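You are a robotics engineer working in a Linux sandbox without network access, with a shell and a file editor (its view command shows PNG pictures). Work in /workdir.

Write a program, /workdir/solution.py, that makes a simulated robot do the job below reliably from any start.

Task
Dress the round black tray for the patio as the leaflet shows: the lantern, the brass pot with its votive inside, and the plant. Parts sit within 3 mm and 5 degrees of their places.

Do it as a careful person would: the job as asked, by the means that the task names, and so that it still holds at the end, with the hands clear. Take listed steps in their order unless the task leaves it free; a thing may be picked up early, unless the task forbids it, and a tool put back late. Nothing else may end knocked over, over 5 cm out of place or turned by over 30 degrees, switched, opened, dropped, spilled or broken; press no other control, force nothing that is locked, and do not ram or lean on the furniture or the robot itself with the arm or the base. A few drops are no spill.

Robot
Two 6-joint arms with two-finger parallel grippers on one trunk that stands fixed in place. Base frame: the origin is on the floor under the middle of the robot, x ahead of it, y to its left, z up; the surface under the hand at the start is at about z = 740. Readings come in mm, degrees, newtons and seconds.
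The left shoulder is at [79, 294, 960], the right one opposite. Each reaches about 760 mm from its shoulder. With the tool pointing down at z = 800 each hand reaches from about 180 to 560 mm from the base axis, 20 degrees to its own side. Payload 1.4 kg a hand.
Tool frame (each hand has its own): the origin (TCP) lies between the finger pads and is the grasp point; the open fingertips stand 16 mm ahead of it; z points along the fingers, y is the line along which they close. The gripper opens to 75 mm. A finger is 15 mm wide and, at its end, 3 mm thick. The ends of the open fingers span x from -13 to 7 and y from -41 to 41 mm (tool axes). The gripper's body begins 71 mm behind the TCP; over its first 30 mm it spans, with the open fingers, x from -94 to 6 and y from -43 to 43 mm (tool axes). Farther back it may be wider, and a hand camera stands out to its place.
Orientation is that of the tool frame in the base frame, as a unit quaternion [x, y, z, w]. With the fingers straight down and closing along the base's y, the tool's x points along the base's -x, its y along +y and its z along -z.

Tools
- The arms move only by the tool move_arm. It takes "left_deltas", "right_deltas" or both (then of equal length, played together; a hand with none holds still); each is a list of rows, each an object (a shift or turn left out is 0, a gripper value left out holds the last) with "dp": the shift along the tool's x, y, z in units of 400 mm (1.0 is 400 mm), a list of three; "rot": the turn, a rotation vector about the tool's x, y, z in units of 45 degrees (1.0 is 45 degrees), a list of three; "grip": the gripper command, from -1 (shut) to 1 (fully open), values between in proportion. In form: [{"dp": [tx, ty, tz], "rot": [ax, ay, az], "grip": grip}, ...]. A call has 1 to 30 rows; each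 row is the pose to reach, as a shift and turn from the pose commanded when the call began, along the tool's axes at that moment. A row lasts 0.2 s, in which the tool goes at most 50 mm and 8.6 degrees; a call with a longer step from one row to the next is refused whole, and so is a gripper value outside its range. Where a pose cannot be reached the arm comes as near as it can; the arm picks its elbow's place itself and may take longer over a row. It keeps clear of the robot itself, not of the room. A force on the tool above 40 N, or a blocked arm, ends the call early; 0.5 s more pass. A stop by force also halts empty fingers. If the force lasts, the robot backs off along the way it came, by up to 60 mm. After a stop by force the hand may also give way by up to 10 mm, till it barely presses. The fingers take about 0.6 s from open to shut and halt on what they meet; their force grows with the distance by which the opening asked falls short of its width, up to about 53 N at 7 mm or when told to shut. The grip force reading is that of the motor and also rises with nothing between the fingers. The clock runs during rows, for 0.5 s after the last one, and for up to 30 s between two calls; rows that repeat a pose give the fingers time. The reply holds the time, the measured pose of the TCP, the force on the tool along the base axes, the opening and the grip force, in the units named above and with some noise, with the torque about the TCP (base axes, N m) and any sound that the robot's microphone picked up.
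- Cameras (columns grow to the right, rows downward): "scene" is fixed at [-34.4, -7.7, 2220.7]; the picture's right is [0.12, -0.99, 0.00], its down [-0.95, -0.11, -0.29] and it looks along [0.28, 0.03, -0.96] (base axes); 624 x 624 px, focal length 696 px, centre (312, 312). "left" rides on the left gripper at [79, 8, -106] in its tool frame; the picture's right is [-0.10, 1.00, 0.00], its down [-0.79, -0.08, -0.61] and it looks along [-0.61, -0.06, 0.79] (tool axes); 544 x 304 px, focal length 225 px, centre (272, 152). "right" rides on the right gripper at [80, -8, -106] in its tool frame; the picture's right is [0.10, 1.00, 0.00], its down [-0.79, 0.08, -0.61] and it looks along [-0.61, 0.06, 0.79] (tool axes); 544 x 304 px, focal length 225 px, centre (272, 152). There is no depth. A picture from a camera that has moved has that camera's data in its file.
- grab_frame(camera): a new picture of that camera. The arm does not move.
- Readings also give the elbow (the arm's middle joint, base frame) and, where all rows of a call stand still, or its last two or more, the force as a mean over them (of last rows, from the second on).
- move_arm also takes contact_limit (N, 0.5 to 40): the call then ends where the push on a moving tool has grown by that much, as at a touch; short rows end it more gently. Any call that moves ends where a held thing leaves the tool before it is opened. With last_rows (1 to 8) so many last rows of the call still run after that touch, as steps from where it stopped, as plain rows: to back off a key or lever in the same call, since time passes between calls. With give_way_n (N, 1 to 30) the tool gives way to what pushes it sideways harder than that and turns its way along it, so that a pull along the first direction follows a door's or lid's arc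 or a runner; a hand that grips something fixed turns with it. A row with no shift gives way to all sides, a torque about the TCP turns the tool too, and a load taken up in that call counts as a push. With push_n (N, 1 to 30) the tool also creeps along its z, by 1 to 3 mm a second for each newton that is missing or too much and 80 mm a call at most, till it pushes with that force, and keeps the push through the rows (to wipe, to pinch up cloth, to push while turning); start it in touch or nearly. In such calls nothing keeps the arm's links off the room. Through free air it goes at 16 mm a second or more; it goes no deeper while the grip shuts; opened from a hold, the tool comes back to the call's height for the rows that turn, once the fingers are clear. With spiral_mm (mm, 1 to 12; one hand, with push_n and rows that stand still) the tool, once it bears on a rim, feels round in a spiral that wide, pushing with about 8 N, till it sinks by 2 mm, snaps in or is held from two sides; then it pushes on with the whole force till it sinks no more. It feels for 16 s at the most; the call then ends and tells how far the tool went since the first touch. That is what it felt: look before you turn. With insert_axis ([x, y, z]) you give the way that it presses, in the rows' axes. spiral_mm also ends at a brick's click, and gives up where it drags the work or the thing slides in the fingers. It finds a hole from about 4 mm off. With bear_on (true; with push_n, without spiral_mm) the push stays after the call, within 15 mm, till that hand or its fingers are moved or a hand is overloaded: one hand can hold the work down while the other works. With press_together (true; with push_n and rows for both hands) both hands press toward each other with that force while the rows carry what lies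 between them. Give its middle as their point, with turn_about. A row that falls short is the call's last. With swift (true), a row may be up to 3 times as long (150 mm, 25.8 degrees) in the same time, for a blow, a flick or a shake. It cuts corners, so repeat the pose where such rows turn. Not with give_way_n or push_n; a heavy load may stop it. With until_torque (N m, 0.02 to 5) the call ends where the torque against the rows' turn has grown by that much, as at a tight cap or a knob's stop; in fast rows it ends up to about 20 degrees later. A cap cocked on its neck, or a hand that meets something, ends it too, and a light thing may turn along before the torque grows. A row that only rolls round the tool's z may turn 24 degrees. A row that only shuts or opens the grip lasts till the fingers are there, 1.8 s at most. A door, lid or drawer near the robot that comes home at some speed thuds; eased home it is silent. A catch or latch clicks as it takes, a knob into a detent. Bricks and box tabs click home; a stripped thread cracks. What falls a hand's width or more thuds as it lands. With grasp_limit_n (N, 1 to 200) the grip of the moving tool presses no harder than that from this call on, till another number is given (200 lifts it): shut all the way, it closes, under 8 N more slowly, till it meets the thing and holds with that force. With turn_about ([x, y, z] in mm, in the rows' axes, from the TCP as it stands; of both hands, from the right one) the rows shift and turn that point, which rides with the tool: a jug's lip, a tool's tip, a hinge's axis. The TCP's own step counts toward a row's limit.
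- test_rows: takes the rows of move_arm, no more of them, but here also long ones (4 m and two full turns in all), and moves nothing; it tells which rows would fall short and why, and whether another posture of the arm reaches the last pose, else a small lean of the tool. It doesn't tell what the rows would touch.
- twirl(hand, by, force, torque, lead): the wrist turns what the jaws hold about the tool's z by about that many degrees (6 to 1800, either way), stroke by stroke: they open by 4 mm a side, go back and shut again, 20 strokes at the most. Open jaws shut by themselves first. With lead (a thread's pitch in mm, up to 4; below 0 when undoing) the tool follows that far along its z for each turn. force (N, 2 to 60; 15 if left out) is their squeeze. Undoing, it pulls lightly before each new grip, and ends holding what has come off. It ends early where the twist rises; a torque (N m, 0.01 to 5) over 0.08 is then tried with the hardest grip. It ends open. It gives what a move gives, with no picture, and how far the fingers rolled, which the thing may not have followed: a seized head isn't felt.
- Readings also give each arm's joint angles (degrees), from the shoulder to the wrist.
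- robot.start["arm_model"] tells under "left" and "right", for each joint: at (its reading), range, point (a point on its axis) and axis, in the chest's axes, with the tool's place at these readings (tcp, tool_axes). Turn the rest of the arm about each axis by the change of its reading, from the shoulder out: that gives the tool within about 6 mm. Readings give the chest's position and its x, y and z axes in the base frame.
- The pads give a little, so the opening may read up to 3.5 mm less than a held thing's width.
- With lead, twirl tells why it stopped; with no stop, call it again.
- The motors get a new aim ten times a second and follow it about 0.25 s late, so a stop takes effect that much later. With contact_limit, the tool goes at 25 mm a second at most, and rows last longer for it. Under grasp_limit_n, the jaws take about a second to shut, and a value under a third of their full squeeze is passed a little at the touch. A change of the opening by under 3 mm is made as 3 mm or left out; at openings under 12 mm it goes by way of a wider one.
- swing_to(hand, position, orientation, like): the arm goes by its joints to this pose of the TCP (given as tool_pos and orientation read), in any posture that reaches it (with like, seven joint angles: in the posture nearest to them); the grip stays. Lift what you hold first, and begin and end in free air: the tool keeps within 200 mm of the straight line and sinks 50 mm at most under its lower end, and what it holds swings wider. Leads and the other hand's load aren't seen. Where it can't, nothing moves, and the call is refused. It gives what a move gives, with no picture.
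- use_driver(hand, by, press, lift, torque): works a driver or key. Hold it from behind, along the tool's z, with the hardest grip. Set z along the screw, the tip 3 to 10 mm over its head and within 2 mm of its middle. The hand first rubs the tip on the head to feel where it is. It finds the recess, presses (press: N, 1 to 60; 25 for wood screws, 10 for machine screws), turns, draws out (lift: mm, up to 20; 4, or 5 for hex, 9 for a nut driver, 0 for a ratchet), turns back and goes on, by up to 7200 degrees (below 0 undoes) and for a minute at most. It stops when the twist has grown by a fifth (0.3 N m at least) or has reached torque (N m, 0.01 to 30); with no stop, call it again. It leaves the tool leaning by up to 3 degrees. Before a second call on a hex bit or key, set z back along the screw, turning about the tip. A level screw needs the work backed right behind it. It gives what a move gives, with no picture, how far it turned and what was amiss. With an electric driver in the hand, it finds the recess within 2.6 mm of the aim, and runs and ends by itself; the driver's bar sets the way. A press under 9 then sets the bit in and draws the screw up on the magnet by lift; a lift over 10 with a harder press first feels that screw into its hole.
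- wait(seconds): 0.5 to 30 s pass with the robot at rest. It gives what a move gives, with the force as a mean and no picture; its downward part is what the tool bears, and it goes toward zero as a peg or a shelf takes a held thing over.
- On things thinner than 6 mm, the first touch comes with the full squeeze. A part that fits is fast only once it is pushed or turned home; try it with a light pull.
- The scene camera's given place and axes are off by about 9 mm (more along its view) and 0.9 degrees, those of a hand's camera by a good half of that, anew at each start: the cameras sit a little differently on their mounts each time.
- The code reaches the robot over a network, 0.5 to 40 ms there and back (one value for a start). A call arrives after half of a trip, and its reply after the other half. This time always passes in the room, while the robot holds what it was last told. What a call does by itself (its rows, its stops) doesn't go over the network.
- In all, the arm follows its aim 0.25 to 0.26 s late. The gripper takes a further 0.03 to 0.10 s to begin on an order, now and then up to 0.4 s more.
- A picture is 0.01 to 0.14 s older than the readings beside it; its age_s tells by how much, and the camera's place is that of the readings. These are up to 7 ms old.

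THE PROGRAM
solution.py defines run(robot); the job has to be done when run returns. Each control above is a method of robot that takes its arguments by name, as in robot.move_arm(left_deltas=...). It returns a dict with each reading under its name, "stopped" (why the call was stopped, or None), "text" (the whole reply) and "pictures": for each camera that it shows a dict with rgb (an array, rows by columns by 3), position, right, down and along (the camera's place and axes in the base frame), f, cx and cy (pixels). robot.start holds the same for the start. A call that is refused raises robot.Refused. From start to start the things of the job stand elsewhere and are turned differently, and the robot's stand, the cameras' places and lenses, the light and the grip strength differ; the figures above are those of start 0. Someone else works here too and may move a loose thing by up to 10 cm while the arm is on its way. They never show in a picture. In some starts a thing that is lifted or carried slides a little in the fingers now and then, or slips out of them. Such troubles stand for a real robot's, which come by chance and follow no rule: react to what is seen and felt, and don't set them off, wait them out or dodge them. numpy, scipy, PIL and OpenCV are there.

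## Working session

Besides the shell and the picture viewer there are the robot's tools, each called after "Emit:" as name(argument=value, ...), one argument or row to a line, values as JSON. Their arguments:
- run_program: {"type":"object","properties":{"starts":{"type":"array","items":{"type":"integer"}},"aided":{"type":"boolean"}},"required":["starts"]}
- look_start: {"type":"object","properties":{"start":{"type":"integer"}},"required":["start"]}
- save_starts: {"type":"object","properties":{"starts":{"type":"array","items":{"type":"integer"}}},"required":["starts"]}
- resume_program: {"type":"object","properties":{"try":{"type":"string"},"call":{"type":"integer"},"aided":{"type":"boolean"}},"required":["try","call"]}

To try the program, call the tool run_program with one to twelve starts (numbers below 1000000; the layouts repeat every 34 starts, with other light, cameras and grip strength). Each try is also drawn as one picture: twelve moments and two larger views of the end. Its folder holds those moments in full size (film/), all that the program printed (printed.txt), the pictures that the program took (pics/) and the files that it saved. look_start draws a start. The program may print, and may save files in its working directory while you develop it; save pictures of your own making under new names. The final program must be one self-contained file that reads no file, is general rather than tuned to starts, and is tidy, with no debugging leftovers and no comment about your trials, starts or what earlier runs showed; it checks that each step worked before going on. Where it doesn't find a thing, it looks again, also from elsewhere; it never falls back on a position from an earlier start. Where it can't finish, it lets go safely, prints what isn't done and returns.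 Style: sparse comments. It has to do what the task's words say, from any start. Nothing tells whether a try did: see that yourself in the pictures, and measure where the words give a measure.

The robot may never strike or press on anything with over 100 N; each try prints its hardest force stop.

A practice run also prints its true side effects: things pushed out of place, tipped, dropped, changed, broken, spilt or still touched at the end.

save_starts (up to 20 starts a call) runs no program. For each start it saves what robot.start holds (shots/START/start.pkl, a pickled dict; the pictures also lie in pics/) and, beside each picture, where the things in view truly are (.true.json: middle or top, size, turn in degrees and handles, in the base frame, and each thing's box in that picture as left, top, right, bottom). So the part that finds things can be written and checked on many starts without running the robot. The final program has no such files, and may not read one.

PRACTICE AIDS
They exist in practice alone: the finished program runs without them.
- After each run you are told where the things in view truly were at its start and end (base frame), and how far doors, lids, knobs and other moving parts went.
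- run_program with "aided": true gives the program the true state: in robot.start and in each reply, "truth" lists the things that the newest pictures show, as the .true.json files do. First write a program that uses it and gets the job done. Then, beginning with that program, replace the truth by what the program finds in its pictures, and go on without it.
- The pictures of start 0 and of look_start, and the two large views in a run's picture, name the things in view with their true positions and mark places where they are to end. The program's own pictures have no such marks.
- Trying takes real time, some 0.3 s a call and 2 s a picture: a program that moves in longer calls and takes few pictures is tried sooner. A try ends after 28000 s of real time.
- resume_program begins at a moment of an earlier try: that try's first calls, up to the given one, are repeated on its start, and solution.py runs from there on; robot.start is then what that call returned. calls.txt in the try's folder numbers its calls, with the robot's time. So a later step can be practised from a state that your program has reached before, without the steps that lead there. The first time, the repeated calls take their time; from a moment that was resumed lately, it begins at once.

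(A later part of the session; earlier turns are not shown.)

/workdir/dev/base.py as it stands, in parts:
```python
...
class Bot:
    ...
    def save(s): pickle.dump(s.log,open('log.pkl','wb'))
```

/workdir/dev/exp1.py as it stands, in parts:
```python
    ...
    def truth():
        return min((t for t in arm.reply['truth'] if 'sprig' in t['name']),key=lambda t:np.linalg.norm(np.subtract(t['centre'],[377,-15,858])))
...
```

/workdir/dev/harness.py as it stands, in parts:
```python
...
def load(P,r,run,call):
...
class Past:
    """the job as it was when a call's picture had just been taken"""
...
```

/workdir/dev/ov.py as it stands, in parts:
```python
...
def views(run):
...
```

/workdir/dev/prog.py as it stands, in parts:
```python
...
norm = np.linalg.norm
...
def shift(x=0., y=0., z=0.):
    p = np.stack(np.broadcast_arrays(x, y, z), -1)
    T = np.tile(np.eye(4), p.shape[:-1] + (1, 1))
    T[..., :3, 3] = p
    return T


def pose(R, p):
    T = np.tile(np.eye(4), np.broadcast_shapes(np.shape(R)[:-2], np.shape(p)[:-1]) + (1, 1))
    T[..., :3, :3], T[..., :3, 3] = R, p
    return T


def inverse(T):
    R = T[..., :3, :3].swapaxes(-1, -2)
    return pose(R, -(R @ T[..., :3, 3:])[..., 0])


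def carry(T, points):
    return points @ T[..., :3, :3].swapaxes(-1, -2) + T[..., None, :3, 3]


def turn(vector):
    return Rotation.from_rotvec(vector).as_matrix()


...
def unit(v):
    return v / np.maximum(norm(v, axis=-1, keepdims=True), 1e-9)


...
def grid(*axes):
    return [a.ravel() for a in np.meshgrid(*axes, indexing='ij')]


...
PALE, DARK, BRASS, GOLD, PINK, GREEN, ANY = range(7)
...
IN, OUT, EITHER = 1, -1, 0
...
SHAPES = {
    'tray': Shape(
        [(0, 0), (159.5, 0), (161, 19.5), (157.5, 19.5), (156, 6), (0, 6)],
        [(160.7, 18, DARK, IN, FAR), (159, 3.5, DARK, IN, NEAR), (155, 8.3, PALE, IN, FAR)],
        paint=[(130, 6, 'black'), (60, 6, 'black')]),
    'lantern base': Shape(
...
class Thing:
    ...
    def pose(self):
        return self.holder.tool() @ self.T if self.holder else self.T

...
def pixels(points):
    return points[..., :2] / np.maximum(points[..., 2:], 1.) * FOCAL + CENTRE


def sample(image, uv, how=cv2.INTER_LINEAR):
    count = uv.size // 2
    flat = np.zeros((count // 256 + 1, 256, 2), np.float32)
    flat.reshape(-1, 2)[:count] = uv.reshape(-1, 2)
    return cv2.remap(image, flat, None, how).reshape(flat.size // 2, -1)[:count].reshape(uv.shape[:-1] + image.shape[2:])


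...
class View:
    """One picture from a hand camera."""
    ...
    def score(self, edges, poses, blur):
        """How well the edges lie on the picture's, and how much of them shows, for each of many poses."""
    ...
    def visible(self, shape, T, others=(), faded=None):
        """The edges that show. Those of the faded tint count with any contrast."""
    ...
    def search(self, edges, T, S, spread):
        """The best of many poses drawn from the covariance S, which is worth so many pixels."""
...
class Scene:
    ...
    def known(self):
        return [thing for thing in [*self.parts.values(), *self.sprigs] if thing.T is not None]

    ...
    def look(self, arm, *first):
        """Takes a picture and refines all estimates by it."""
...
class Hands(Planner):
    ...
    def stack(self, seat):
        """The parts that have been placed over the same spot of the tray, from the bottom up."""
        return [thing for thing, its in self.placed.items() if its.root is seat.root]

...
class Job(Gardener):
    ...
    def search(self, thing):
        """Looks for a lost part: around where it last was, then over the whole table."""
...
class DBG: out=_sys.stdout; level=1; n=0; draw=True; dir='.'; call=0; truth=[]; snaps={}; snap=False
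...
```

Emit:
run_program(
  starts=[617,620,453,459],
  aided=true,
)

```text
start 617: the program ran to its end; ended at 1647 s after 988 calls; force stops 0; side effects: none; picture: runs/052_start617/film.png
truly, at the start (base frame, mm): round tray middle [433.0, 90.0, 750.0], turned -90.0 degrees; lantern base middle [356.0, 339.0, 754.0], turned -94.0 degrees; battery candle middle [496.0, 315.0, 785.0], turned -86.0 degrees; lattice sleeve middle [577.0, 528.0, 815.0], turned 129.0 degrees; lantern lid middle [351.0, 501.0, 761.0], turned -75.0 degrees; brass pot middle [367.0, -156.0, 771.0], turned 106.0 degrees; scented votive middle [565.0, 300.0, 762.0], turned 104.0 degrees; pot lid middle [349.0, -294.0, 762.0], turned -90.0 degrees; round planter middle [505.0, -160.0, 789.0], turned -90.0 degrees; boxwood sprig middle [743.0, -167.0, 762.0], turned 40.0 degrees; boxwood sprig middle [664.0, -319.0, 762.0], turned -68.0 degrees; boxwood sprig middle [361.0, -408.0, 762.0], turned 43.0 degrees; boxwood sprig middle [612.0, -155.0, 762.0], turned 4.0 degrees; sprig block middle [510.0, -310.0, 760.0], turned -90.0 degrees
truly, at the end (base frame, mm): round tray middle [433.0, 90.0, 750.0], turned -90.0 degrees; lantern base middle [356.0, 339.0, 754.0], turned -94.0 degrees; battery candle middle [496.0, 315.0, 785.0], turned -86.0 degrees; lattice sleeve middle [577.0, 528.0, 815.0], turned 129.0 degrees; lantern lid middle [351.0, 501.0, 761.0], turned -75.0 degrees; brass pot middle [355.0, 126.0, 776.0], turned 143.0 degrees; scented votive middle [565.0, 300.0, 762.0], turned 104.0 degrees; pot lid middle [356.0, 126.0, 822.0], turned -41.0 degrees; round planter middle [440.0, 5.0, 794.0], turned -89.0 degrees; boxwood sprig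 middle [417.0, -19.0, 858.0], turned 50.0 degrees; boxwood sprig middle [417.0, 31.0, 858.0], turned 94.0 degrees; boxwood sprig middle [464.0, -19.0, 858.0], turned 144.0 degrees; boxwood sprig middle [465.0, 30.0, 858.0], turned 119.0 degrees; face panel middle [380.0, -570.0, 756.0], turned -90.0 degrees; panel rest middle [380.0, -570.0, 746.0], turned -90.0 degrees
Not in place: lantern base, votive, candle, sleeve, lantern lid.

start 620: the program ran to its end; ended at 1581 s after 927 calls; force stops 0; side effects: none; picture: runs/052_start620/film.png
truly, at the start (base frame, mm): round tray middle [347.0, 86.0, 750.0], turned -93.0 degrees; lantern base middle [265.0, 357.0, 754.0], turned 155.0 degrees; battery candle middle [426.0, 308.0, 785.0], turned 10.0 degrees; lattice sleeve middle [447.0, 461.0, 815.0], turned -6.0 degrees; lantern lid middle [272.0, 527.0, 761.0], turned 6.0 degrees; brass pot middle [230.0, -182.0, 771.0], turned 148.0 degrees; scented votive middle [553.0, 561.0, 762.0], turned 84.0 degrees; pot lid middle [254.0, -366.0, 762.0], turned -3.0 degrees; round planter middle [405.0, -160.0, 789.0], turned -90.0 degrees; boxwood sprig middle [536.0, -118.0, 763.0], turned 27.0 degrees; boxwood sprig middle [534.0, -339.0, 762.0], turned -142.0 degrees; boxwood sprig middle [565.0, -233.0, 763.0], turned -107.0 degrees; boxwood sprig middle [390.0, -443.0, 763.0], turned -82.0 degrees; sprig block middle [404.0, -342.0, 760.0], turned -92.0 degrees; face panel middle [280.0, -570.0, 756.0], turned -90.0 degrees; panel rest middle [280.0, -570.0, 746.0], turned -90.0 degrees
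truly, at the end (base frame, mm): round tray middle [347.0, 86.0, 750.0], turned -93.0 degrees; lantern base middle [265.0, 357.0, 754.0], turned 155.0 degrees; battery candle middle [426.0, 308.0, 785.0], turned 10.0 degrees; lattice sleeve middle [447.0, 461.0, 815.0], turned -6.0 degrees; lantern lid middle [272.0, 527.0, 761.0], turned 6.0 degrees; brass pot middle [270.0, 123.0, 776.0], turned 176.0 degrees; scented votive middle [553.0, 561.0, 762.0], turned 84.0 degrees; pot lid middle [270.0, 123.0, 822.0], turned 107.0 degrees; round planter middle [355.0, -1.0, 794.0], turned -92.0 degrees; boxwood sprig middle [381.0, 24.0, 858.0], turned 117.0 degrees; boxwood sprig middle [332.0, 25.0, 858.0], turned 93.0 degrees; boxwood sprig middle [380.0, -24.0, 858.0], turned 31.0 degrees; boxwood sprig middle [330.0, -25.0, 858.0], turned -19.0 degrees; face panel middle [280.0, -570.0, 756.0], turned -90.0 degrees; panel rest middle [280.0, -570.0, 746.0], turned -90.0 degrees; time plate middle [320.0, 745.0, 758.0], turned -90.0 degrees
Not in place: lantern base, votive, candle, sleeve, lantern lid.

start 453: the program ran to its end; ended at 1607 s after 948 calls; force stops 0; side effects: none; picture: runs/052_start453/film.png
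truly, at the start (base frame, mm): round tray middle [359.0, -62.0, 750.0], turned -88.0 degrees; lantern base middle [237.0, 196.0, 754.0], turned -93.0 degrees; battery candle middle [434.0, 166.0, 785.0], turned -3.0 degrees; lattice sleeve middle [512.0, 330.0, 815.0], turned 87.0 degrees; lantern lid middle [341.0, 339.0, 761.0], turned -13.0 degrees; brass pot middle [270.0, -310.0, 771.0], turned -177.0 degrees; scented votive middle [514.0, 151.0, 762.0], turned -72.0 degrees; pot lid middle [242.0, -459.0, 762.0], turned -5.0 degrees; round planter middle [405.0, -310.0, 789.0], turned -90.0 degrees; boxwood sprig middle [503.0, -260.0, 762.0], turned 17.0 degrees; boxwood sprig middle [738.0, -259.0, 762.0], turned -55.0 degrees; boxwood sprig middle [575.0, -555.0, 762.0], turned -171.0 degrees; boxwood sprig middle [466.0, -558.0, 762.0], turned 64.0 degrees; face panel middle [280.0, -720.0, 756.0], turned -90.0 degrees; panel rest middle [280.0, -720.0, 746.0], turned -90.0 degrees; sprig block middle [410.0, -460.0, 760.0], turned -90.0 degrees
truly, at the end (base frame, mm): round tray middle [359.0, -62.0, 750.0], turned -88.0 degrees; lantern base middle [237.0, 196.0, 754.0], turned -93.0 degrees; battery candle middle [434.0, 166.0, 785.0], turned -3.0 degrees; lattice sleeve middle [512.0, 330.0, 815.0], turned 87.0 degrees; lantern lid middle [341.0, 339.0, 761.0], turned -13.0 degrees; brass pot middle [282.0, -26.0, 776.0], turned -99.0 degrees; scented votive middle [514.0, 151.0, 762.0], turned -72.0 degrees; pot lid middle [283.0, -25.0, 822.0], turned 94.0 degrees; round planter middle [367.0, -147.0, 794.0], turned -2.0 degrees; boxwood sprig middle [393.0, -124.0, 858.0], turned 89.0 degrees; boxwood sprig middle [342.0, -170.0, 858.0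], turned 88.0 degrees; boxwood sprig middle [390.0, -172.0, 858.0], turned 177.0 degrees; boxwood sprig middle [345.0, -121.0, 858.0], turned 94.0 degrees; time plate middle [320.0, 595.0, 758.0], turned -90.0 degrees; face panel middle [280.0, -720.0, 756.0], turned -90.0 degrees; panel rest middle [280.0, -720.0, 746.0], turned -90.0 degrees
Not in place: lantern base, votive, candle, sleeve, lantern lid.

start 459: the program ran to its end; ended at 1672 s after 989 calls; force stops 0; side effects: none; picture: runs/052_start459/film.png
truly, at the start (base frame, mm): round tray middle [362.0, 92.0, 750.0], turned 2.0 degrees; lantern base middle [285.0, 334.0, 754.0], turned -90.0 degrees; battery candle middle [468.0, 586.0, 785.0], turned 78.0 degrees; lattice sleeve middle [491.0, 465.0, 815.0], turned 18.0 degrees; lantern lid middle [291.0, 482.0, 761.0], turned -77.0 degrees; brass pot middle [233.0, -153.0, 771.0], turned -94.0 degrees; scented votive middle [393.0, 323.0, 762.0], turned -91.0 degrees; pot lid middle [252.0, -383.0, 762.0], turned -54.0 degrees; round planter middle [405.0, -160.0, 789.0], turned -90.0 degrees; boxwood sprig middle [304.0, -263.0, 762.0], turned -71.0 degrees; boxwood sprig middle [558.0, -167.0, 762.0], turned -112.0 degrees; boxwood sprig middle [474.0, -402.0, 762.0], turned -92.0 degrees; boxwood sprig middle [548.0, -307.0, 762.0], turned -168.0 degrees; face panel middle [280.0, -570.0, 756.0], turned -90.0 degrees; letterbox hatch middle [420.0, -570.0, 753.0], turned -90.0 degrees; panel rest middle [280.0, -570.0, 746.0], turned -90.0 degrees
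truly, at the end (base frame, mm): round tray middle [362.0, 92.0, 750.0], turned 2.0 degrees; lantern base middle [285.0, 334.0, 754.0], turned -90.0 degrees; battery candle middle [468.0, 586.0, 785.0], turned 78.0 degrees; lattice sleeve middle [491.0, 465.0, 815.0], turned 18.0 degrees; lantern lid middle [291.0, 482.0, 761.0], turned -77.0 degrees; brass pot middle [285.0, 129.0, 776.0], turned -47.0 degrees; scented votive middle [393.0, 323.0, 762.0], turned -91.0 degrees; pot lid middle [285.0, 128.0, 822.0], turned 47.0 degrees; round planter middle [368.0, 7.0, 794.0], turned -90.0 degrees; boxwood sprig middle [394.0, -15.0, 858.0], turned -179.0 degrees; boxwood sprig middle [345.0, 32.0, 858.0], turned 123.0 degrees; boxwood sprig middle [345.0, -17.0, 858.0], turned 127.0 degrees; boxwood sprig middle [392.0, 32.0, 858.0], turned 135.0 degrees; face panel middle [280.0, -570.0, 756.0], turned -90.0 degrees; panel rest middle [280.0, -570.0, 746.0], turned -90.0 degrees; time plate middle [320.0, 745.0, 758.0], turned -90.0 degrees
Not in place: lantern base, votive, candle, sleeve, lantern lid.
```

```bash
cd /workdir && grep -c TROUBLE runs/052_start*/log.txt; grep -h "EXP" runs/052_start617/log.txt | cut -c1-200; grep -h "\] view " runs/052_start*/log.txt | awk '{n[$3]++; if($4>8) k[$3]++} END{for(a in n) print a,k[a],n[a]}'; grep -h regrip runs/052_start*/log.txt | awk '{print $3}' | sort -n | sed -n '1p;2p;40p;$p'
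```

```text
runs/052_start453/log.txt:1
runs/052_start459/log.txt:0
runs/052_start617/log.txt:0
runs/052_start620/log.txt:1
[244] EXP ('R', 0, 1, [24.47, -24.47, 44.1], [(0, 236), (20, 238), (40, 240), (-20, 242), (-40, 244)], [-2.7, 2.6, 4, 858.0])
[276] EXP ('N', 1, 1, [24.47, -24.47, 44.1], [(0, 268), (20, 270), (40, 272), (-20, 274), (-40, 276)], [0.3, -0.4, 1, 858.0])
[296] EXP ('R', 2, 1, [24.47, -24.47, 44.1], [(0, 288), (20, 290), (40, 292), (-20, 294), (-40, 296)], [2.3, 0.6, 3, 858.0])
[316] EXP ('R', 3, 1, [24.47, -24.47, 44.1], [(0, 308), (20, 310), (40, 312), (-20, 314), (-40, 316)], [-2.7, 2.6, 3, 858.0])
[346] EXP ('N', 4, 1, [24.47, -24.47, 44.1], [(0, 338), (20, 340), (40, 342), (-20, 344), (-40, 346)], [0.3, 0.6, 1, 858.0])
[376] EXP ('N', 5, 1, [24.47, -24.47, 44.1], [(0, 368), (20, 370), (40, 372), (-20, 374), (-40, 376)], [0.3, 0.6, 1, 858.0])
[459] EXP ('N', 0, 2, [-24.47, -24.47, 44.1], [(0, 453), (20, 455), (-20, 457), (-40, 459)], [0.5, 0.5, 1, 858.0])
[477] EXP ('R', 1, 2, [-24.47, -24.47, 44.1], [(0, 471), (20, 473), (-20, 475), (-40, 477)], [-0.5, -2.5, 3, 858.0])
[504] EXP ('N', 2, 2, [-24.47, -24.47, 44.1], [(0, 498), (20, 500), (-20, 502), (-40, 504)], [1.5, 0.6, 0, 858.0])
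[522] EXP ('R', 3, 2, [-24.47, -24.47, 44.1], [(0, 516), (20, 518), (-20, 520), (-40, 522)], [1.5, 2.6, 3, 858.0])
[540] EXP ('R', 4, 2, [-24.47, -24.47, 44.1], [(0, 534), (20, 536), (-20, 538), (-40, 540)], [2.5, 2.6, 4, 858.0])
[570] EXP ('N', 5, 2, [-24.47, -24.47, 44.1], [(0, 564), (20, 566), (-20, 568), (-40, 570)], [0.5, 0.6, 0, 858.0])
[660] EXP ('N', 0, 0, [24.47, 24.47, 44.1], [(0, 652), (20, 654), (40, 656), (-20, 658), (-40, 660)], [1.2, 1.4, 2, 858.0])
[680] EXP ('R', 1, 0, [24.47, 24.47, 44.1], [(0, 672), (20, 674), (40, 676), (-20, 678), (-40, 680)], [-2.8, -1.6, 3, 858.0])
[700] EXP ('R', 2, 0, [24.47, 24.47, 44.1], [(0, 692), (20, 694), (40, 696), (-20, 698), (-40, 700)], [-2.8, 1.4, 4, 858.0])
[728] EXP ('N', 3, 0, [24.47, 24.47, 44.1], [(0, 720), (20, 722), (40, 724), (-20, 726), (-40, 728)], [0.2, -1.6, 2, 858.0])
[748] EXP ('R', 4, 0, [24.47, 24.47, 44.1], [(0, 740), (20, 742), (40, 744), (-20, 746), (-40, 748)], [-3.7, -0.6, 3, 858.0])
[778] EXP ('N', 5, 0, [24.47, 24.47, 44.1], [(0, 770), (20, 772), (40, 774), (-20, 776), (-40, 778)], [1.3, 1.5, 3, 858.0])
[857] EXP ('R', 0, 3, [-24.47, 24.47, 44.1], [(0, 849), (20, 851), (40, 853), (-20, 855), (-40, 857)], [-1.9, 0.7, 2, 858.0])
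[877] EXP ('R', 1, 3, [-24.47, 24.47, 44.1], [(0, 869), (20, 871), (40, 873), (-20, 875), (-40, 877)], [-1.9, 0.7, 3, 858.0])
[905] EXP ('N', 2, 3, [-24.47, 24.47, 44.1], [(0, 897), (20, 899), (40, 901), (-20, 903), (-40, 905)], [1.1, -0.3, 1, 858.0])
[935] EXP ('N', 3, 3, [-24.47, 24.47, 44.1], [(0, 927), (20, 929), (40, 931), (-20, 933), (-40, 935)], [1.2, -2.4, 2, 858.0])
[955] EXP ('R', 4, 3, [-24.47, 24.47, 44.1], [(0, 947), (20, 949), (40, 951), (-20, 953), (-40, 955)], [0.2, 1.6, 2, 858.0])
[983] EXP ('N', 5, 3, [-24.47, 24.47, 44.1], [(0, 975), (20, 977), (40, 979), (-20, 981), (-40, 983)], [1.2, 0.6, 2, 858.0])
-20 66 96
-40 60 96
0 84 96
20 96 96
40 84 96
35.3
35.6
36.3
39.1
```

```bash
cd /workdir && cat > t180.py <<'EOF'
# cache for the lean experiment: per view the picture, planter pose in the camera (after the look), others
import sys,glob,re,pickle;sys.path.insert(0,'dev')
import numpy as np,prog as P,harness as H
from prog import *
P.DBG.out=open('/dev/null','w');P.DBG.snap=False
run=sys.argv[1];past=H.Past(run);out=[]
for x in re.findall(r'\] EXP (.*)',open(past.dir+'/log.txt').read()):
    v,n,k,offset,calls,true=eval(x);views=[]
    for angle,c in calls:
        job,arm,first=past.at(c);P.DBG.call=c;P.DBG.truth=[]
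        sprig=job.sprigs[k];T=sprig.T;sprig.T=None
        view=job.look(arm,job.planter);f=view.fits.get(job.planter)
        views.append(dict(angle=angle,call=c,rgb=view.rgb,free=view.free,depth=view.depth,camera=view.camera,planter=job.planter.pose(),fit=f and (f.count,f.match,f.T),
                          others=[(t.name,t.pose()) for t in job.known()]))
    out.append(dict(run=run,v=v,n=n,offset=offset,true=true,views=views))
pickle.dump(out,open(f'tmp/lean_{run}.pkl','wb'))
EOF
export OMP_NUM_THREADS=1; nproc; for s in 617 620 453 459; do python t180.py 052_start$s & done; wait; ls -la tmp/lean_*; sed -n 1,118p src/b_shapes.py
```

```text
1
-rw-r--r-- 1 agent agent 111379892 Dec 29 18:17 tmp/lean_052_start453.pkl
-rw-r--r-- 1 agent agent 143196741 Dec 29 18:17 tmp/lean_052_start459.pkl
-rw-r--r-- 1 agent agent 151152734 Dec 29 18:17 tmp/lean_052_start617.pkl
-rw-r--r-- 1 agent agent 111375658 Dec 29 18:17 tmp/lean_052_start620.pkl


# ---------------------------------------------------------------- shapes

FOCAL, CENTRE, WIDTH, HEIGHT = 224.7, np.array([271.5, 151.5]), 544, 304
TINTS = np.float32([[1, -.5, -.5], [-1, -.5, -.7], [.5, -.5, 1], [.15, 0, 1], [0, 1, -.6], [0, -1, .1], [0, 0, 0]])
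PALE, DARK, BRASS, GOLD, PINK, GREEN, ANY = range(7)
ALL, NEAR, FAR = 0, 1, -1
IN, OUT, EITHER = 1, -1, 0


class Shape:
    """A profile, revolved about z or drawn out along y, and the edges that show in a picture.

    rings: radius, height, tint, the side that has the tint, the arc that shows[, centre x, y].
    Of several radii and heights, the outermost forms the edge.
    walls: radius and height at both ends, tint. lines: two ends, tint; the tint lies to the left.
    paint: radius, height and colour. fades: a tint that is lost in the hand's shadow.
    give: how far it may be brushed. waist: the height that it rests on when it lies on its side.
    """
    PAD, CELL = 40., .5

    def __init__(self, profile, rings=(), walls=(), lines=(), depth=None, paint=(), kg=0.,
                 tip=False, give=0., fades=None, waist=None):
        self.profile = np.array(profile, float)
        self.rings, self.walls, self.lines, self.depth, self.paint, self.kg = rings, walls, lines, depth, paint, kg
        self.tip, self.give, self.fades = tip, give, fades
        self.radius, self.height = abs(self.profile[:, 0]).max(), self.profile[:, 1].max()
        self.span = np.sqrt(self.radius ** 2 + self.height ** 2 / 4 + (depth or 0) ** 2 / 4)
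        self.on_side = waist and shift(z=self.radius) @ spin(Y, np.pi / 2) @ shift(z=-waist)
        self.corner = np.array([-self.radius, 0]) - self.PAD
        cells = ((np.array([self.radius, self.height]) + self.PAD - self.corner) / self.CELL).astype(int)
        solid = np.zeros(cells[::-1] + 1, np.uint8)
        for side in (1,) if depth else (1, -1):
            cv2.fillPoly(solid, [np.int32(np.round((self.profile * [side, 1] - self.corner) / self.CELL))], 1)
        self.field = (cv2.distanceTransform(1 - solid, cv2.DIST_L2, 5)
                      - cv2.distanceTransform(solid, cv2.DIST_L2, 5) + solid) * self.CELL
        if depth:
            self.skin = np.array([(x, y, z) for x, z in subdivide(self.profile, 40) for y in np.linspace(-depth / 2, depth / 2, 15)])
        else:
            hull = cv2.convexHull(np.float32(np.vstack([self.profile, self.profile * [0, 1]])))[:, 0]
            rim = subdivide(self.profile if self.profile[1, 0] < 5 else np.vstack([hull, hull[:1]]), 22)
            self.skin = np.vstack([circle(r, z, np.linspace(0, 2 * np.pi, int(r / 3) + 4)[1:]) for r, z in rim if r > 2])

    def distance(self, p):
        across = p[..., X] if self.depth else np.hypot(p[..., X], p[..., Y])
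        u, v = (across - self.corner[0]) / self.CELL + .5, (p[..., Z] - self.corner[1]) / self.CELL + .5
        i, j = np.clip(u, 0, self.field.shape[1] - 1), np.clip(v, 0, self.field.shape[0] - 1)
        d = self.field[j.astype(int), i.astype(int)] + .7 * self.CELL * np.maximum(abs(u - i), abs(v - j))
        return np.maximum(d, abs(p[..., Y]) - self.depth / 2) if self.depth else d

    def edges(self, T, plain=False):
        """Points, directions, tints and sides of the edges that face a camera; T is the pose it sees."""
        eye = inverse(T)[:3, 3]
        bearing, rows = np.arctan2(eye[Y], eye[X]), [np.zeros((0, 8))]

        def count(length, middle, most):
            return int(np.clip(length * FOCAL / norm(eye - middle) / 3, 4, most))

        def add(points, way, tint, side):
            rows.append(np.c_[points, way + 0 * points, np.tile([tint, side], (len(points), 1))])

        for r, z, tint, side, arc, *centre in self.rings:
            if plain and centre:
                continue
            r, z, middle = np.atleast_1d(r), np.atleast_1d(z), np.r_[centre or (0, 0), 0]
            a = bearing + np.linspace(0, 2 * np.pi, max(10, count(2 * np.pi * r[0], middle + [0, 0, z[0]], 140)), endpoint=False)
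            out = circle(1, 0, a)
            sight = unit(eye - middle - circle(r[0], z[0], a))
            up = np.sign(sight[0, Z])
            facing = up * (sight * out).sum(1)
            k = (np.outer(up * sight[:, Z], r) - np.outer(facing, z)).argmax(1)
            keep = (abs(sight[:, Z]) > .2) & (arc * facing >= 0)
            add((middle + circle(r[k], z[k], a))[keep], np.cross([0, 0, up], out[keep]), tint, side)
        for r0, z0, r1, z1, tint in self.walls:
            aside = np.hypot(eye[X], eye[Y])
            if aside > 1.5 * max(r0, r1):
                length = np.hypot(r1 - r0, z1 - z0) * aside / norm(eye - [0, 0, z1])
                f = np.linspace(0, 1, count(length, [0, 0, z1], 30))[:, None]
                for side in (1, -1):
                    a = bearing + side * np.arccos(r0 / aside)
                    ends = circle(r0, z0, a), circle(r1, z1, a)
                    add(ends[0] + f * (ends[1] - ends[0]), side * unit(ends[1] - ends[0]), tint, IN)
                if self.tip:
                    across = circle(1, 0, bearing + np.pi / 2)
                    down, a = np.cross(across, unit(eye)), np.linspace(-1.1, 1.1, 6)[:, None]
                    down *= -np.sign(down[Z])
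                    add([0, 0, r0] + r0 * (down * np.cos(a) + across * np.sin(a)), across * np.cos(a) - down * np.sin(a), tint, IN)
        for a, b, tint in self.lines:
            a, b = np.array(a, float), np.array(b, float)
            n = count(norm(b - a), (a + b) / 2, 40)
            add(a + (np.arange(n)[:, None] + .5) / n * (b - a), unit(b - a), tint, IN)
        return np.vstack(rows)

    def sketch(self, eye):
        """A few of the edges, as seen from a point of its own frame."""
        edges = self.edges(shift(*-eye), True)
        edges = edges[~self.hides(edges[:, :3], eye, 2., -.8)]
        return edges[::len(edges) // 40 + 1]

    def hides(self, points, eye, start, skin):
        """Which of these points, given in its own frame, it hides from the eye."""
        sight = unit(eye - points)
        middle = [0, 0, self.height / 2] - points
        nearest = (middle * sight).sum(1)
        hidden = (norm(middle - nearest[:, None] * sight, axis=1) < self.span) & (nearest > -self.span)
        if hidden.any():
            t = np.maximum(nearest[hidden] - self.span, start)[:, None] + np.arange(0, 2 * self.span, max(1.5, 2 * skin))
            inside = self.distance(points[hidden, None] + sight[hidden, None] * t[..., None]) < skin
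            hidden[hidden] = (inside & (t < norm(eye - points[hidden], axis=1)[:, None])).any(1)
        return hidden


def circle(r, z, a):
    return np.stack([r * np.cos(a), r * np.sin(a), z + 0 * a], -1)


def subdivide(points, step):
```

```bash
cd /workdir && cat > t181.py <<'EOF'
# zoomed stems of the lean experiment: start sample indices...
import sys,pickle;sys.path.insert(0,'dev')
import numpy as np,cv2,prog as P
from prog import *
from PIL import Image,ImageDraw
S=300;rows=[]
for it in sys.argv[1:]:
    s,i=it.split(':');d=pickle.load(open(f'tmp/lean_052_start{s}.pkl','rb'))[int(i)];row=Image.new('RGB',(5*S,S*2//3))
    for k,v in enumerate(sorted(d['views'],key=lambda v:v['angle'])):
        T=inverse(v['camera'])@v['planter']@shift(*d['offset']);c=pixels(carry(T,np.array([[0,0,50.]])))[0];w=84
        o=np.int32(c-[w/2,w/3]);im=Image.fromarray(v['rgb']).crop((*o,o[0]+w,o[1]+w*2//3)).resize((S,S*2//3),Image.BICUBIC).point(lambda x:255*(x/255)**.7);dr=ImageDraw.Draw(im)
        for z in 34,45,55,65,75:
            u=(pixels(carry(T,np.array([[0,0,z]],float)))[0]-o+.5)*S/w;dr.ellipse((*(u-1.5),*(u+1.5)),fill=(255,0,0))
        dr.text((2,2),f"{it} {v['angle']} {d['true'][:3]} {v['fit'] and round(v['fit'][1],2)}",fill=(255,255,0));row.paste(im,(k*S,0))
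    rows.append(np.array(row))
Image.fromarray(np.vstack(rows)).save('tmp/sheet.png')
EOF
OMP_NUM_THREADS=1 python t181.py 617:0 617:8 617:13 617:20 459:22
```

```text
(no output)
```

View /workdir/tmp/sheet.png

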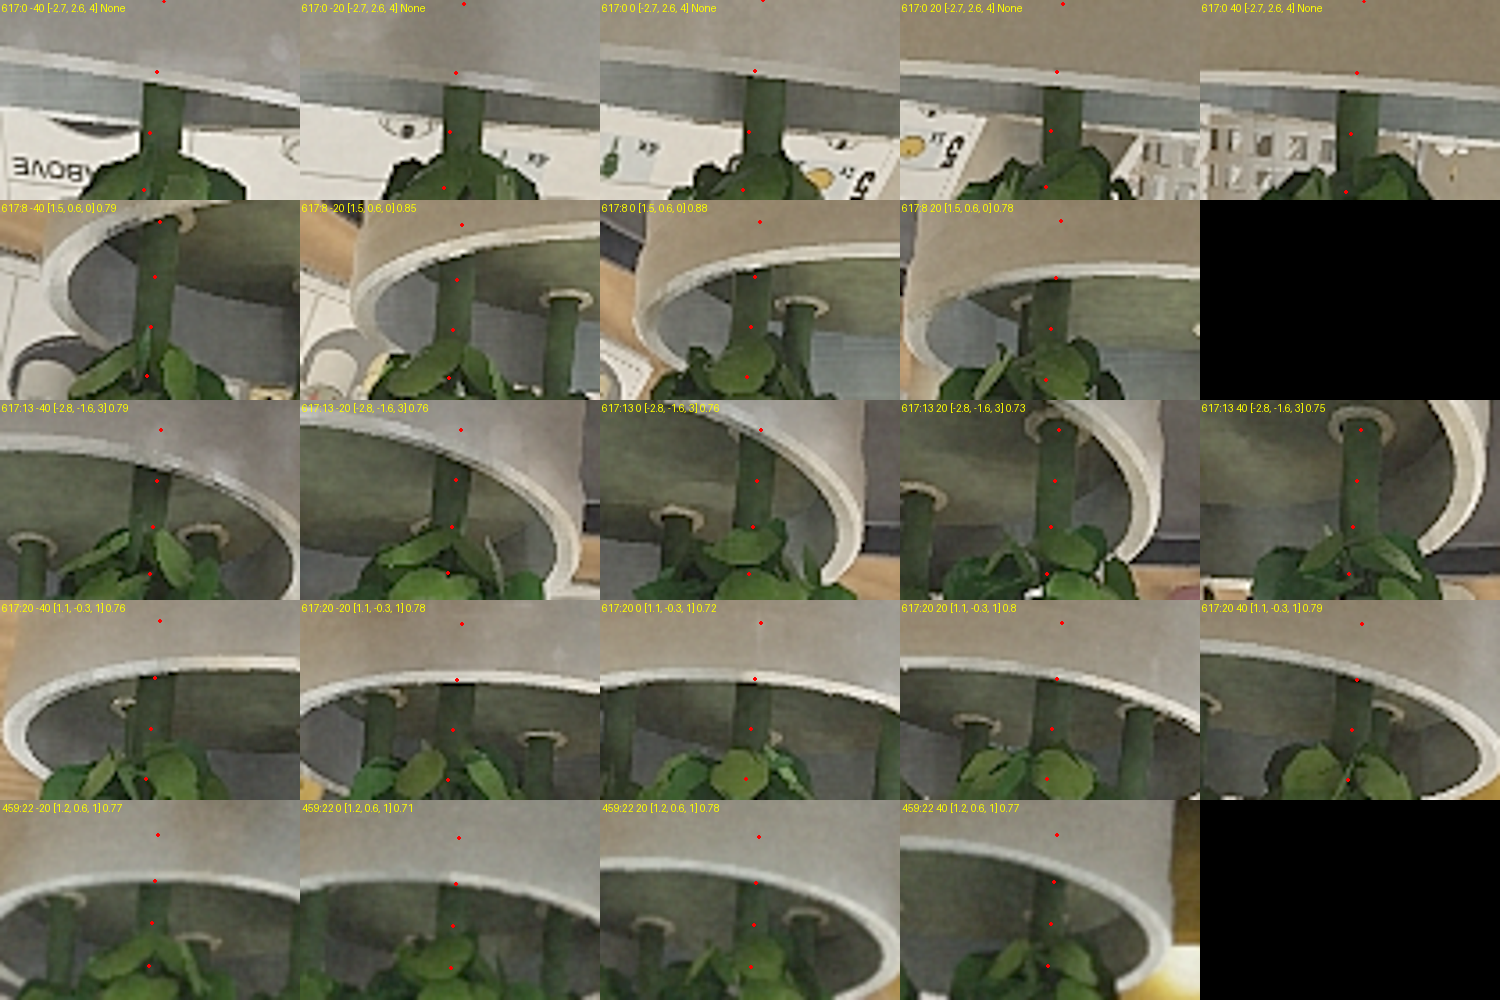

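```bash
cd /workdir && cat > t182.py <<'EOF'
import sys,pickle,glob;sys.path.insert(0,'dev')
import numpy as np,cv2,prog as P
from prog import *
np.set_printoptions(precision=2,suppress=True,linewidth=200)
class A:
    def __init__(s,c): s.c=c
    def camera(s): return s.c
g=np.array(grid(np.arange(-4.4,4.41,.2),np.arange(-4.4,4.41,.2))).T;g=g[norm(g,axis=1)<4.3]   # offsets of the middle, mm
def leans(foot): return shift(*foot+[0,0,17])@pose(turn(np.c_[-g[:,1],g[:,0],0*g[:,0]]/52),np.zeros((len(g),3)))@shift(z=-17)
out=[]
for f in sorted(glob.glob(sys.argv[1] if len(sys.argv)>1 else 'tmp/lean_052*')):
    for i,d in enumerate(pickle.load(open(f,'rb'))):
        if not d['true']: continue
        sc={}
        for v in d['views']:
            view=View(v['rgb'],A(v['camera']));view.free,view.depth=v['free'],v['depth'];back=inverse(v['camera'])
            foot=(v['planter']@np.r_[d['offset'],1])[:3];T=back@shift(*foot)
            edges=view.visible(SHAPES['sprig'],T,[(SHAPES[n],back@p) for n,p in v['others']])
            edges=edges[edges[:,2]>35];r={}
            if len(edges)>=4:
                L=back@leans(foot)
                for name,tint in ('green',GREEN),('dark',DARK),('any',ANY):
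                    e=edges.copy();e[:,6]=tint;e[:,7]=EITHER if tint==ANY else IN
                    r[name]=view.score(e,L,.5)[0]*len(e)
                pts=carry(L,edges[:,:3]);uv=pixels(pts);way=unit(pixels(carry(L,edges[:,:3]+.2*edges[:,3:6]))-uv);nrm=np.stack([way[...,1],-way[...,0]],-1)
                dl=sample(view.lab,uv+nrm*1.,cv2.INTER_CUBIC)-sample(view.lab,uv-nrm*1.,cv2.INTER_CUBIC)
                r['raw']=dl;r['side']=np.sign(edges[:,5])
            eye=v['camera'][:3,3]-foot-[0,0,50]
            sc[v['angle']]=(r,len(edges),v['fit'] and v['fit'][1],unit(np.array([-eye[1],eye[0]])),np.degrees(np.arccos(unit(eye)[2])))
        out.append((f[-7:-4],i,d['v'],d['true'],sc))
pickle.dump((g,out),open('tmp/leansc.pkl','wb'))
EOF
cat > t183.py <<'EOF'
import pickle,numpy as np
np.set_printoptions(precision=2,suppress=True,linewidth=200)
g,out=pickle.load(open('tmp/leansc.pkl','rb'));norm=np.linalg.norm
def raw(r,w,c):
    x=r['raw']@np.array(w);x=x/np.sqrt(x*x+c*c);return x.sum(1)
E={'green':lambda r:r['green'],'dark':lambda r:r['dark'],'any':lambda r:r['any'],'g+d':lambda r:r['green']+r['dark']}
for w in (0,-1,.1),(-.3,-1,.1),(-.5,-1,.3),(-.3,-1,.5),(-1,-1,0):
    for c in 2,5,12: E[f'{w}{c}']=lambda r,w=w,c=c:raw(r,w,c)
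for name,fn in E.items():
    lat=[];err=[];ext=[]
    for s,i,v,t,sc in out:
        good={a:x for a,x in sc.items() if x[0] and x[2] and x[2]>.5}
        for a,x in good.items(): lat.append((g[fn(x[0]).argmax()]-t[:2])@x[3])
        if good and max(good)-min(good)>=40:
            err.append(g[sum(fn(x[0]) for x in good.values()).argmax()]-t[:2])
            ext.append(g[sum(fn(good[a][0]) for a in(min(good),max(good))).argmax()]-t[:2])
    lat=np.array(lat);err=norm(err,axis=1);ext=norm(ext,axis=1)
    print(f'{name:22s} lateral n {len(lat)} mean {lat.mean():.2f} rms {np.sqrt((lat**2).mean()):.2f} >1.5 {(abs(lat)>1.5).mean():.2f} | all n {len(err)} rms {np.sqrt((err**2).mean()):.2f} med {np.median(err):.2f} | two rms {np.sqrt((ext**2).mean()):.2f} med {np.median(ext):.2f}')
print(np.histogram([x[4] for o in out for x in o[4].values()],np.arange(45,91,5)))
for v in 'NR': print(v,np.bincount([o[3][2] for o in out if o[2]==v]))
EOF
export OMP_NUM_THREADS=1; python t182.py && python t183.py
```

```text
green                  lateral n 306 mean -0.41 rms 1.38 >1.5 0.11 | all n 66 rms 1.05 med 0.99 | two rms 2.13 med 1.22
dark                   lateral n 306 mean 0.32 rms 0.94 >1.5 0.08 | all n 66 rms 1.35 med 0.99 | two rms 1.55 med 1.01
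any                    lateral n 306 mean 0.10 rms 0.71 >1.5 0.03 | all n 66 rms 1.15 med 0.99 | two rms 1.14 med 0.87
g+d                    lateral n 306 mean 0.11 rms 0.68 >1.5 0.01 | all n 66 rms 1.09 med 0.86 | two rms 1.10 med 0.86
(0, -1, 0.1)2          lateral n 306 mean -0.43 rms 1.30 >1.5 0.12 | all n 66 rms 1.39 med 1.02 | two rms 2.16 med 1.34
(0, -1, 0.1)5          lateral n 306 mean -0.41 rms 1.29 >1.5 0.11 | all n 66 rms 1.22 med 1.00 | two rms 2.12 med 1.23
(0, -1, 0.1)12         lateral n 306 mean -0.42 rms 1.30 >1.5 0.11 | all n 66 rms 1.16 med 0.98 | two rms 2.09 med 1.19
(-0.3, -1, 0.1)2       lateral n 306 mean -0.01 rms 0.66 >1.5 0.02 | all n 66 rms 1.10 med 0.88 | two rms 1.16 med 0.97
(-0.3, -1, 0.1)5       lateral n 306 mean -0.02 rms 0.63 >1.5 0.02 | all n 66 rms 0.99 med 0.87 | two rms 1.06 med 0.90
(-0.3, -1, 0.1)12      lateral n 306 mean -0.02 rms 0.62 >1.5 0.01 | all n 66 rms 0.97 med 0.78 | two rms 1.00 med 0.88
(-0.5, -1, 0.3)2       lateral n 306 mean 0.04 rms 0.71 >1.5 0.03 | all n 66 rms 1.24 med 1.01 | two rms 1.28 med 1.03
(-0.5, -1, 0.3)5       lateral n 306 mean 0.04 rms 0.66 >1.5 0.03 | all n 66 rms 1.07 med 0.86 | two rms 1.14 med 0.91
(-0.5, -1, 0.3)12      lateral n 306 mean 0.04 rms 0.65 >1.5 0.02 | all n 66 rms 1.04 med 0.82 | two rms 1.10 med 0.89
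(-0.3, -1, 0.5)2       lateral n 306 mean -0.08 rms 0.69 >1.5 0.03 | all n 66 rms 1.14 med 0.93 | two rms 1.17 med 0.97
(-0.3, -1, 0.5)5       lateral n 306 mean -0.09 rms 0.65 >1.5 0.02 | all n 66 rms 1.02 med 0.91 | two rms 1.04 med 0.89
(-0.3, -1, 0.5)12      lateral n 306 mean -0.08 rms 0.63 >1.5 0.01 | all n 66 rms 0.98 med 0.90 | two rms 1.01 med 0.86
(-1, -1, 0)2           lateral n 306 mean 0.28 rms 0.95 >1.5 0.13 | all n 66 rms 1.71 med 1.45 | two rms 1.62 med 1.39
(-1, -1, 0)5           lateral n 306 mean 0.23 rms 0.82 >1.5 0.08 | all n 66 rms 1.35 med 1.01 | two rms 1.38 med 1.03
(-1, -1, 0)12          lateral n 306 mean 0.19 rms 0.74 >1.5 0.04 | all n 66 rms 1.23 med 0.90 | two rms 1.24 med 0.93
(array([  0,   0,   0,  71, 158,  77,   0,  30,  54]), array([45, 50, 55, 60, 65, 70, 75, 80, 85, 90]))
N [16 16 13  3]
R [ 0  0  8 26 14]
```

```bash
cd /workdir && grep -h TROUBLE runs/052_start*/log.txt | cut -c1-160; python - <<'EOF'
import pickle,glob,re
for d in sorted(glob.glob('runs/052_start*')):
    log=pickle.load(open(d+'/truth.pkl','rb'));prev=None;o=[]
    txt=open(d+'/log.txt').read();placed=int(re.search(r'\[(\d+)\] placed planter',txt).group(1))
    for c,(n,k,r) in enumerate(log):
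        for x in r.get('truth') or []:
            if 'planter' in x['name'] and c>=placed-3:
                key=(*x['centre'][:2],x['yaw'])
                if key!=prev: o.append((c,key));prev=key
    print(d,o)
    print('   ',[(int(a),b[:6]) for a,b in re.findall(r'\[(\d+)\] (regrip|placed sprig|release)',txt) if any(0<=c-int(a)<14 for c,_ in o[1:])])
EOF
```

```text
[54] TROUBLE Trouble('the planter is not where it was')
[735] TROUBLE Trouble('no sprig is within reach')
runs/052_start453 [(91, (366.0, -147.0, 0.0)), (494, (366.0, -147.0, -1.0)), (515, (366.0, -148.0, -1.0)), (643, (367.0, -147.0, -2.0))]
    [(514, 'regrip'), (515, 'releas'), (642, 'regrip')]
runs/052_start459 [(73, (369.0, 7.0, -90.0)), (493, (369.0, 6.0, -91.0)), (728, (368.0, 7.0, -90.0))]
    [(492, 'regrip'), (493, 'releas'), (727, 'regrip'), (728, 'releas')]
runs/052_start617 [(73, (441.0, 5.0, -90.0)), (708, (441.0, 5.0, -89.0)), (756, (440.0, 5.0, -88.0)), (866, (440.0, 6.0, -89.0)), (885, (440.0, 5.0, -90.0)), (911, (440.0, 5.0, -89.0))]
    [(707, 'regrip'), (708, 'releas'), (755, 'regrip'), (756, 'releas'), (864, 'regrip'), (884, 'regrip'), (885, 'releas')]
runs/052_start620 [(83, (354.0, 0.0, -90.0)), (481, (355.0, 0.0, -90.0)), (531, (355.0, -1.0, -91.0)), (799, (355.0, 0.0, -91.0)), (858, (355.0, -1.0, -91.0)), (904, (355.0, -1.0, -92.0))]
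    [(530, 'regrip'), (531, 'releas'), (903, 'regrip'), (904, 'releas')]
```

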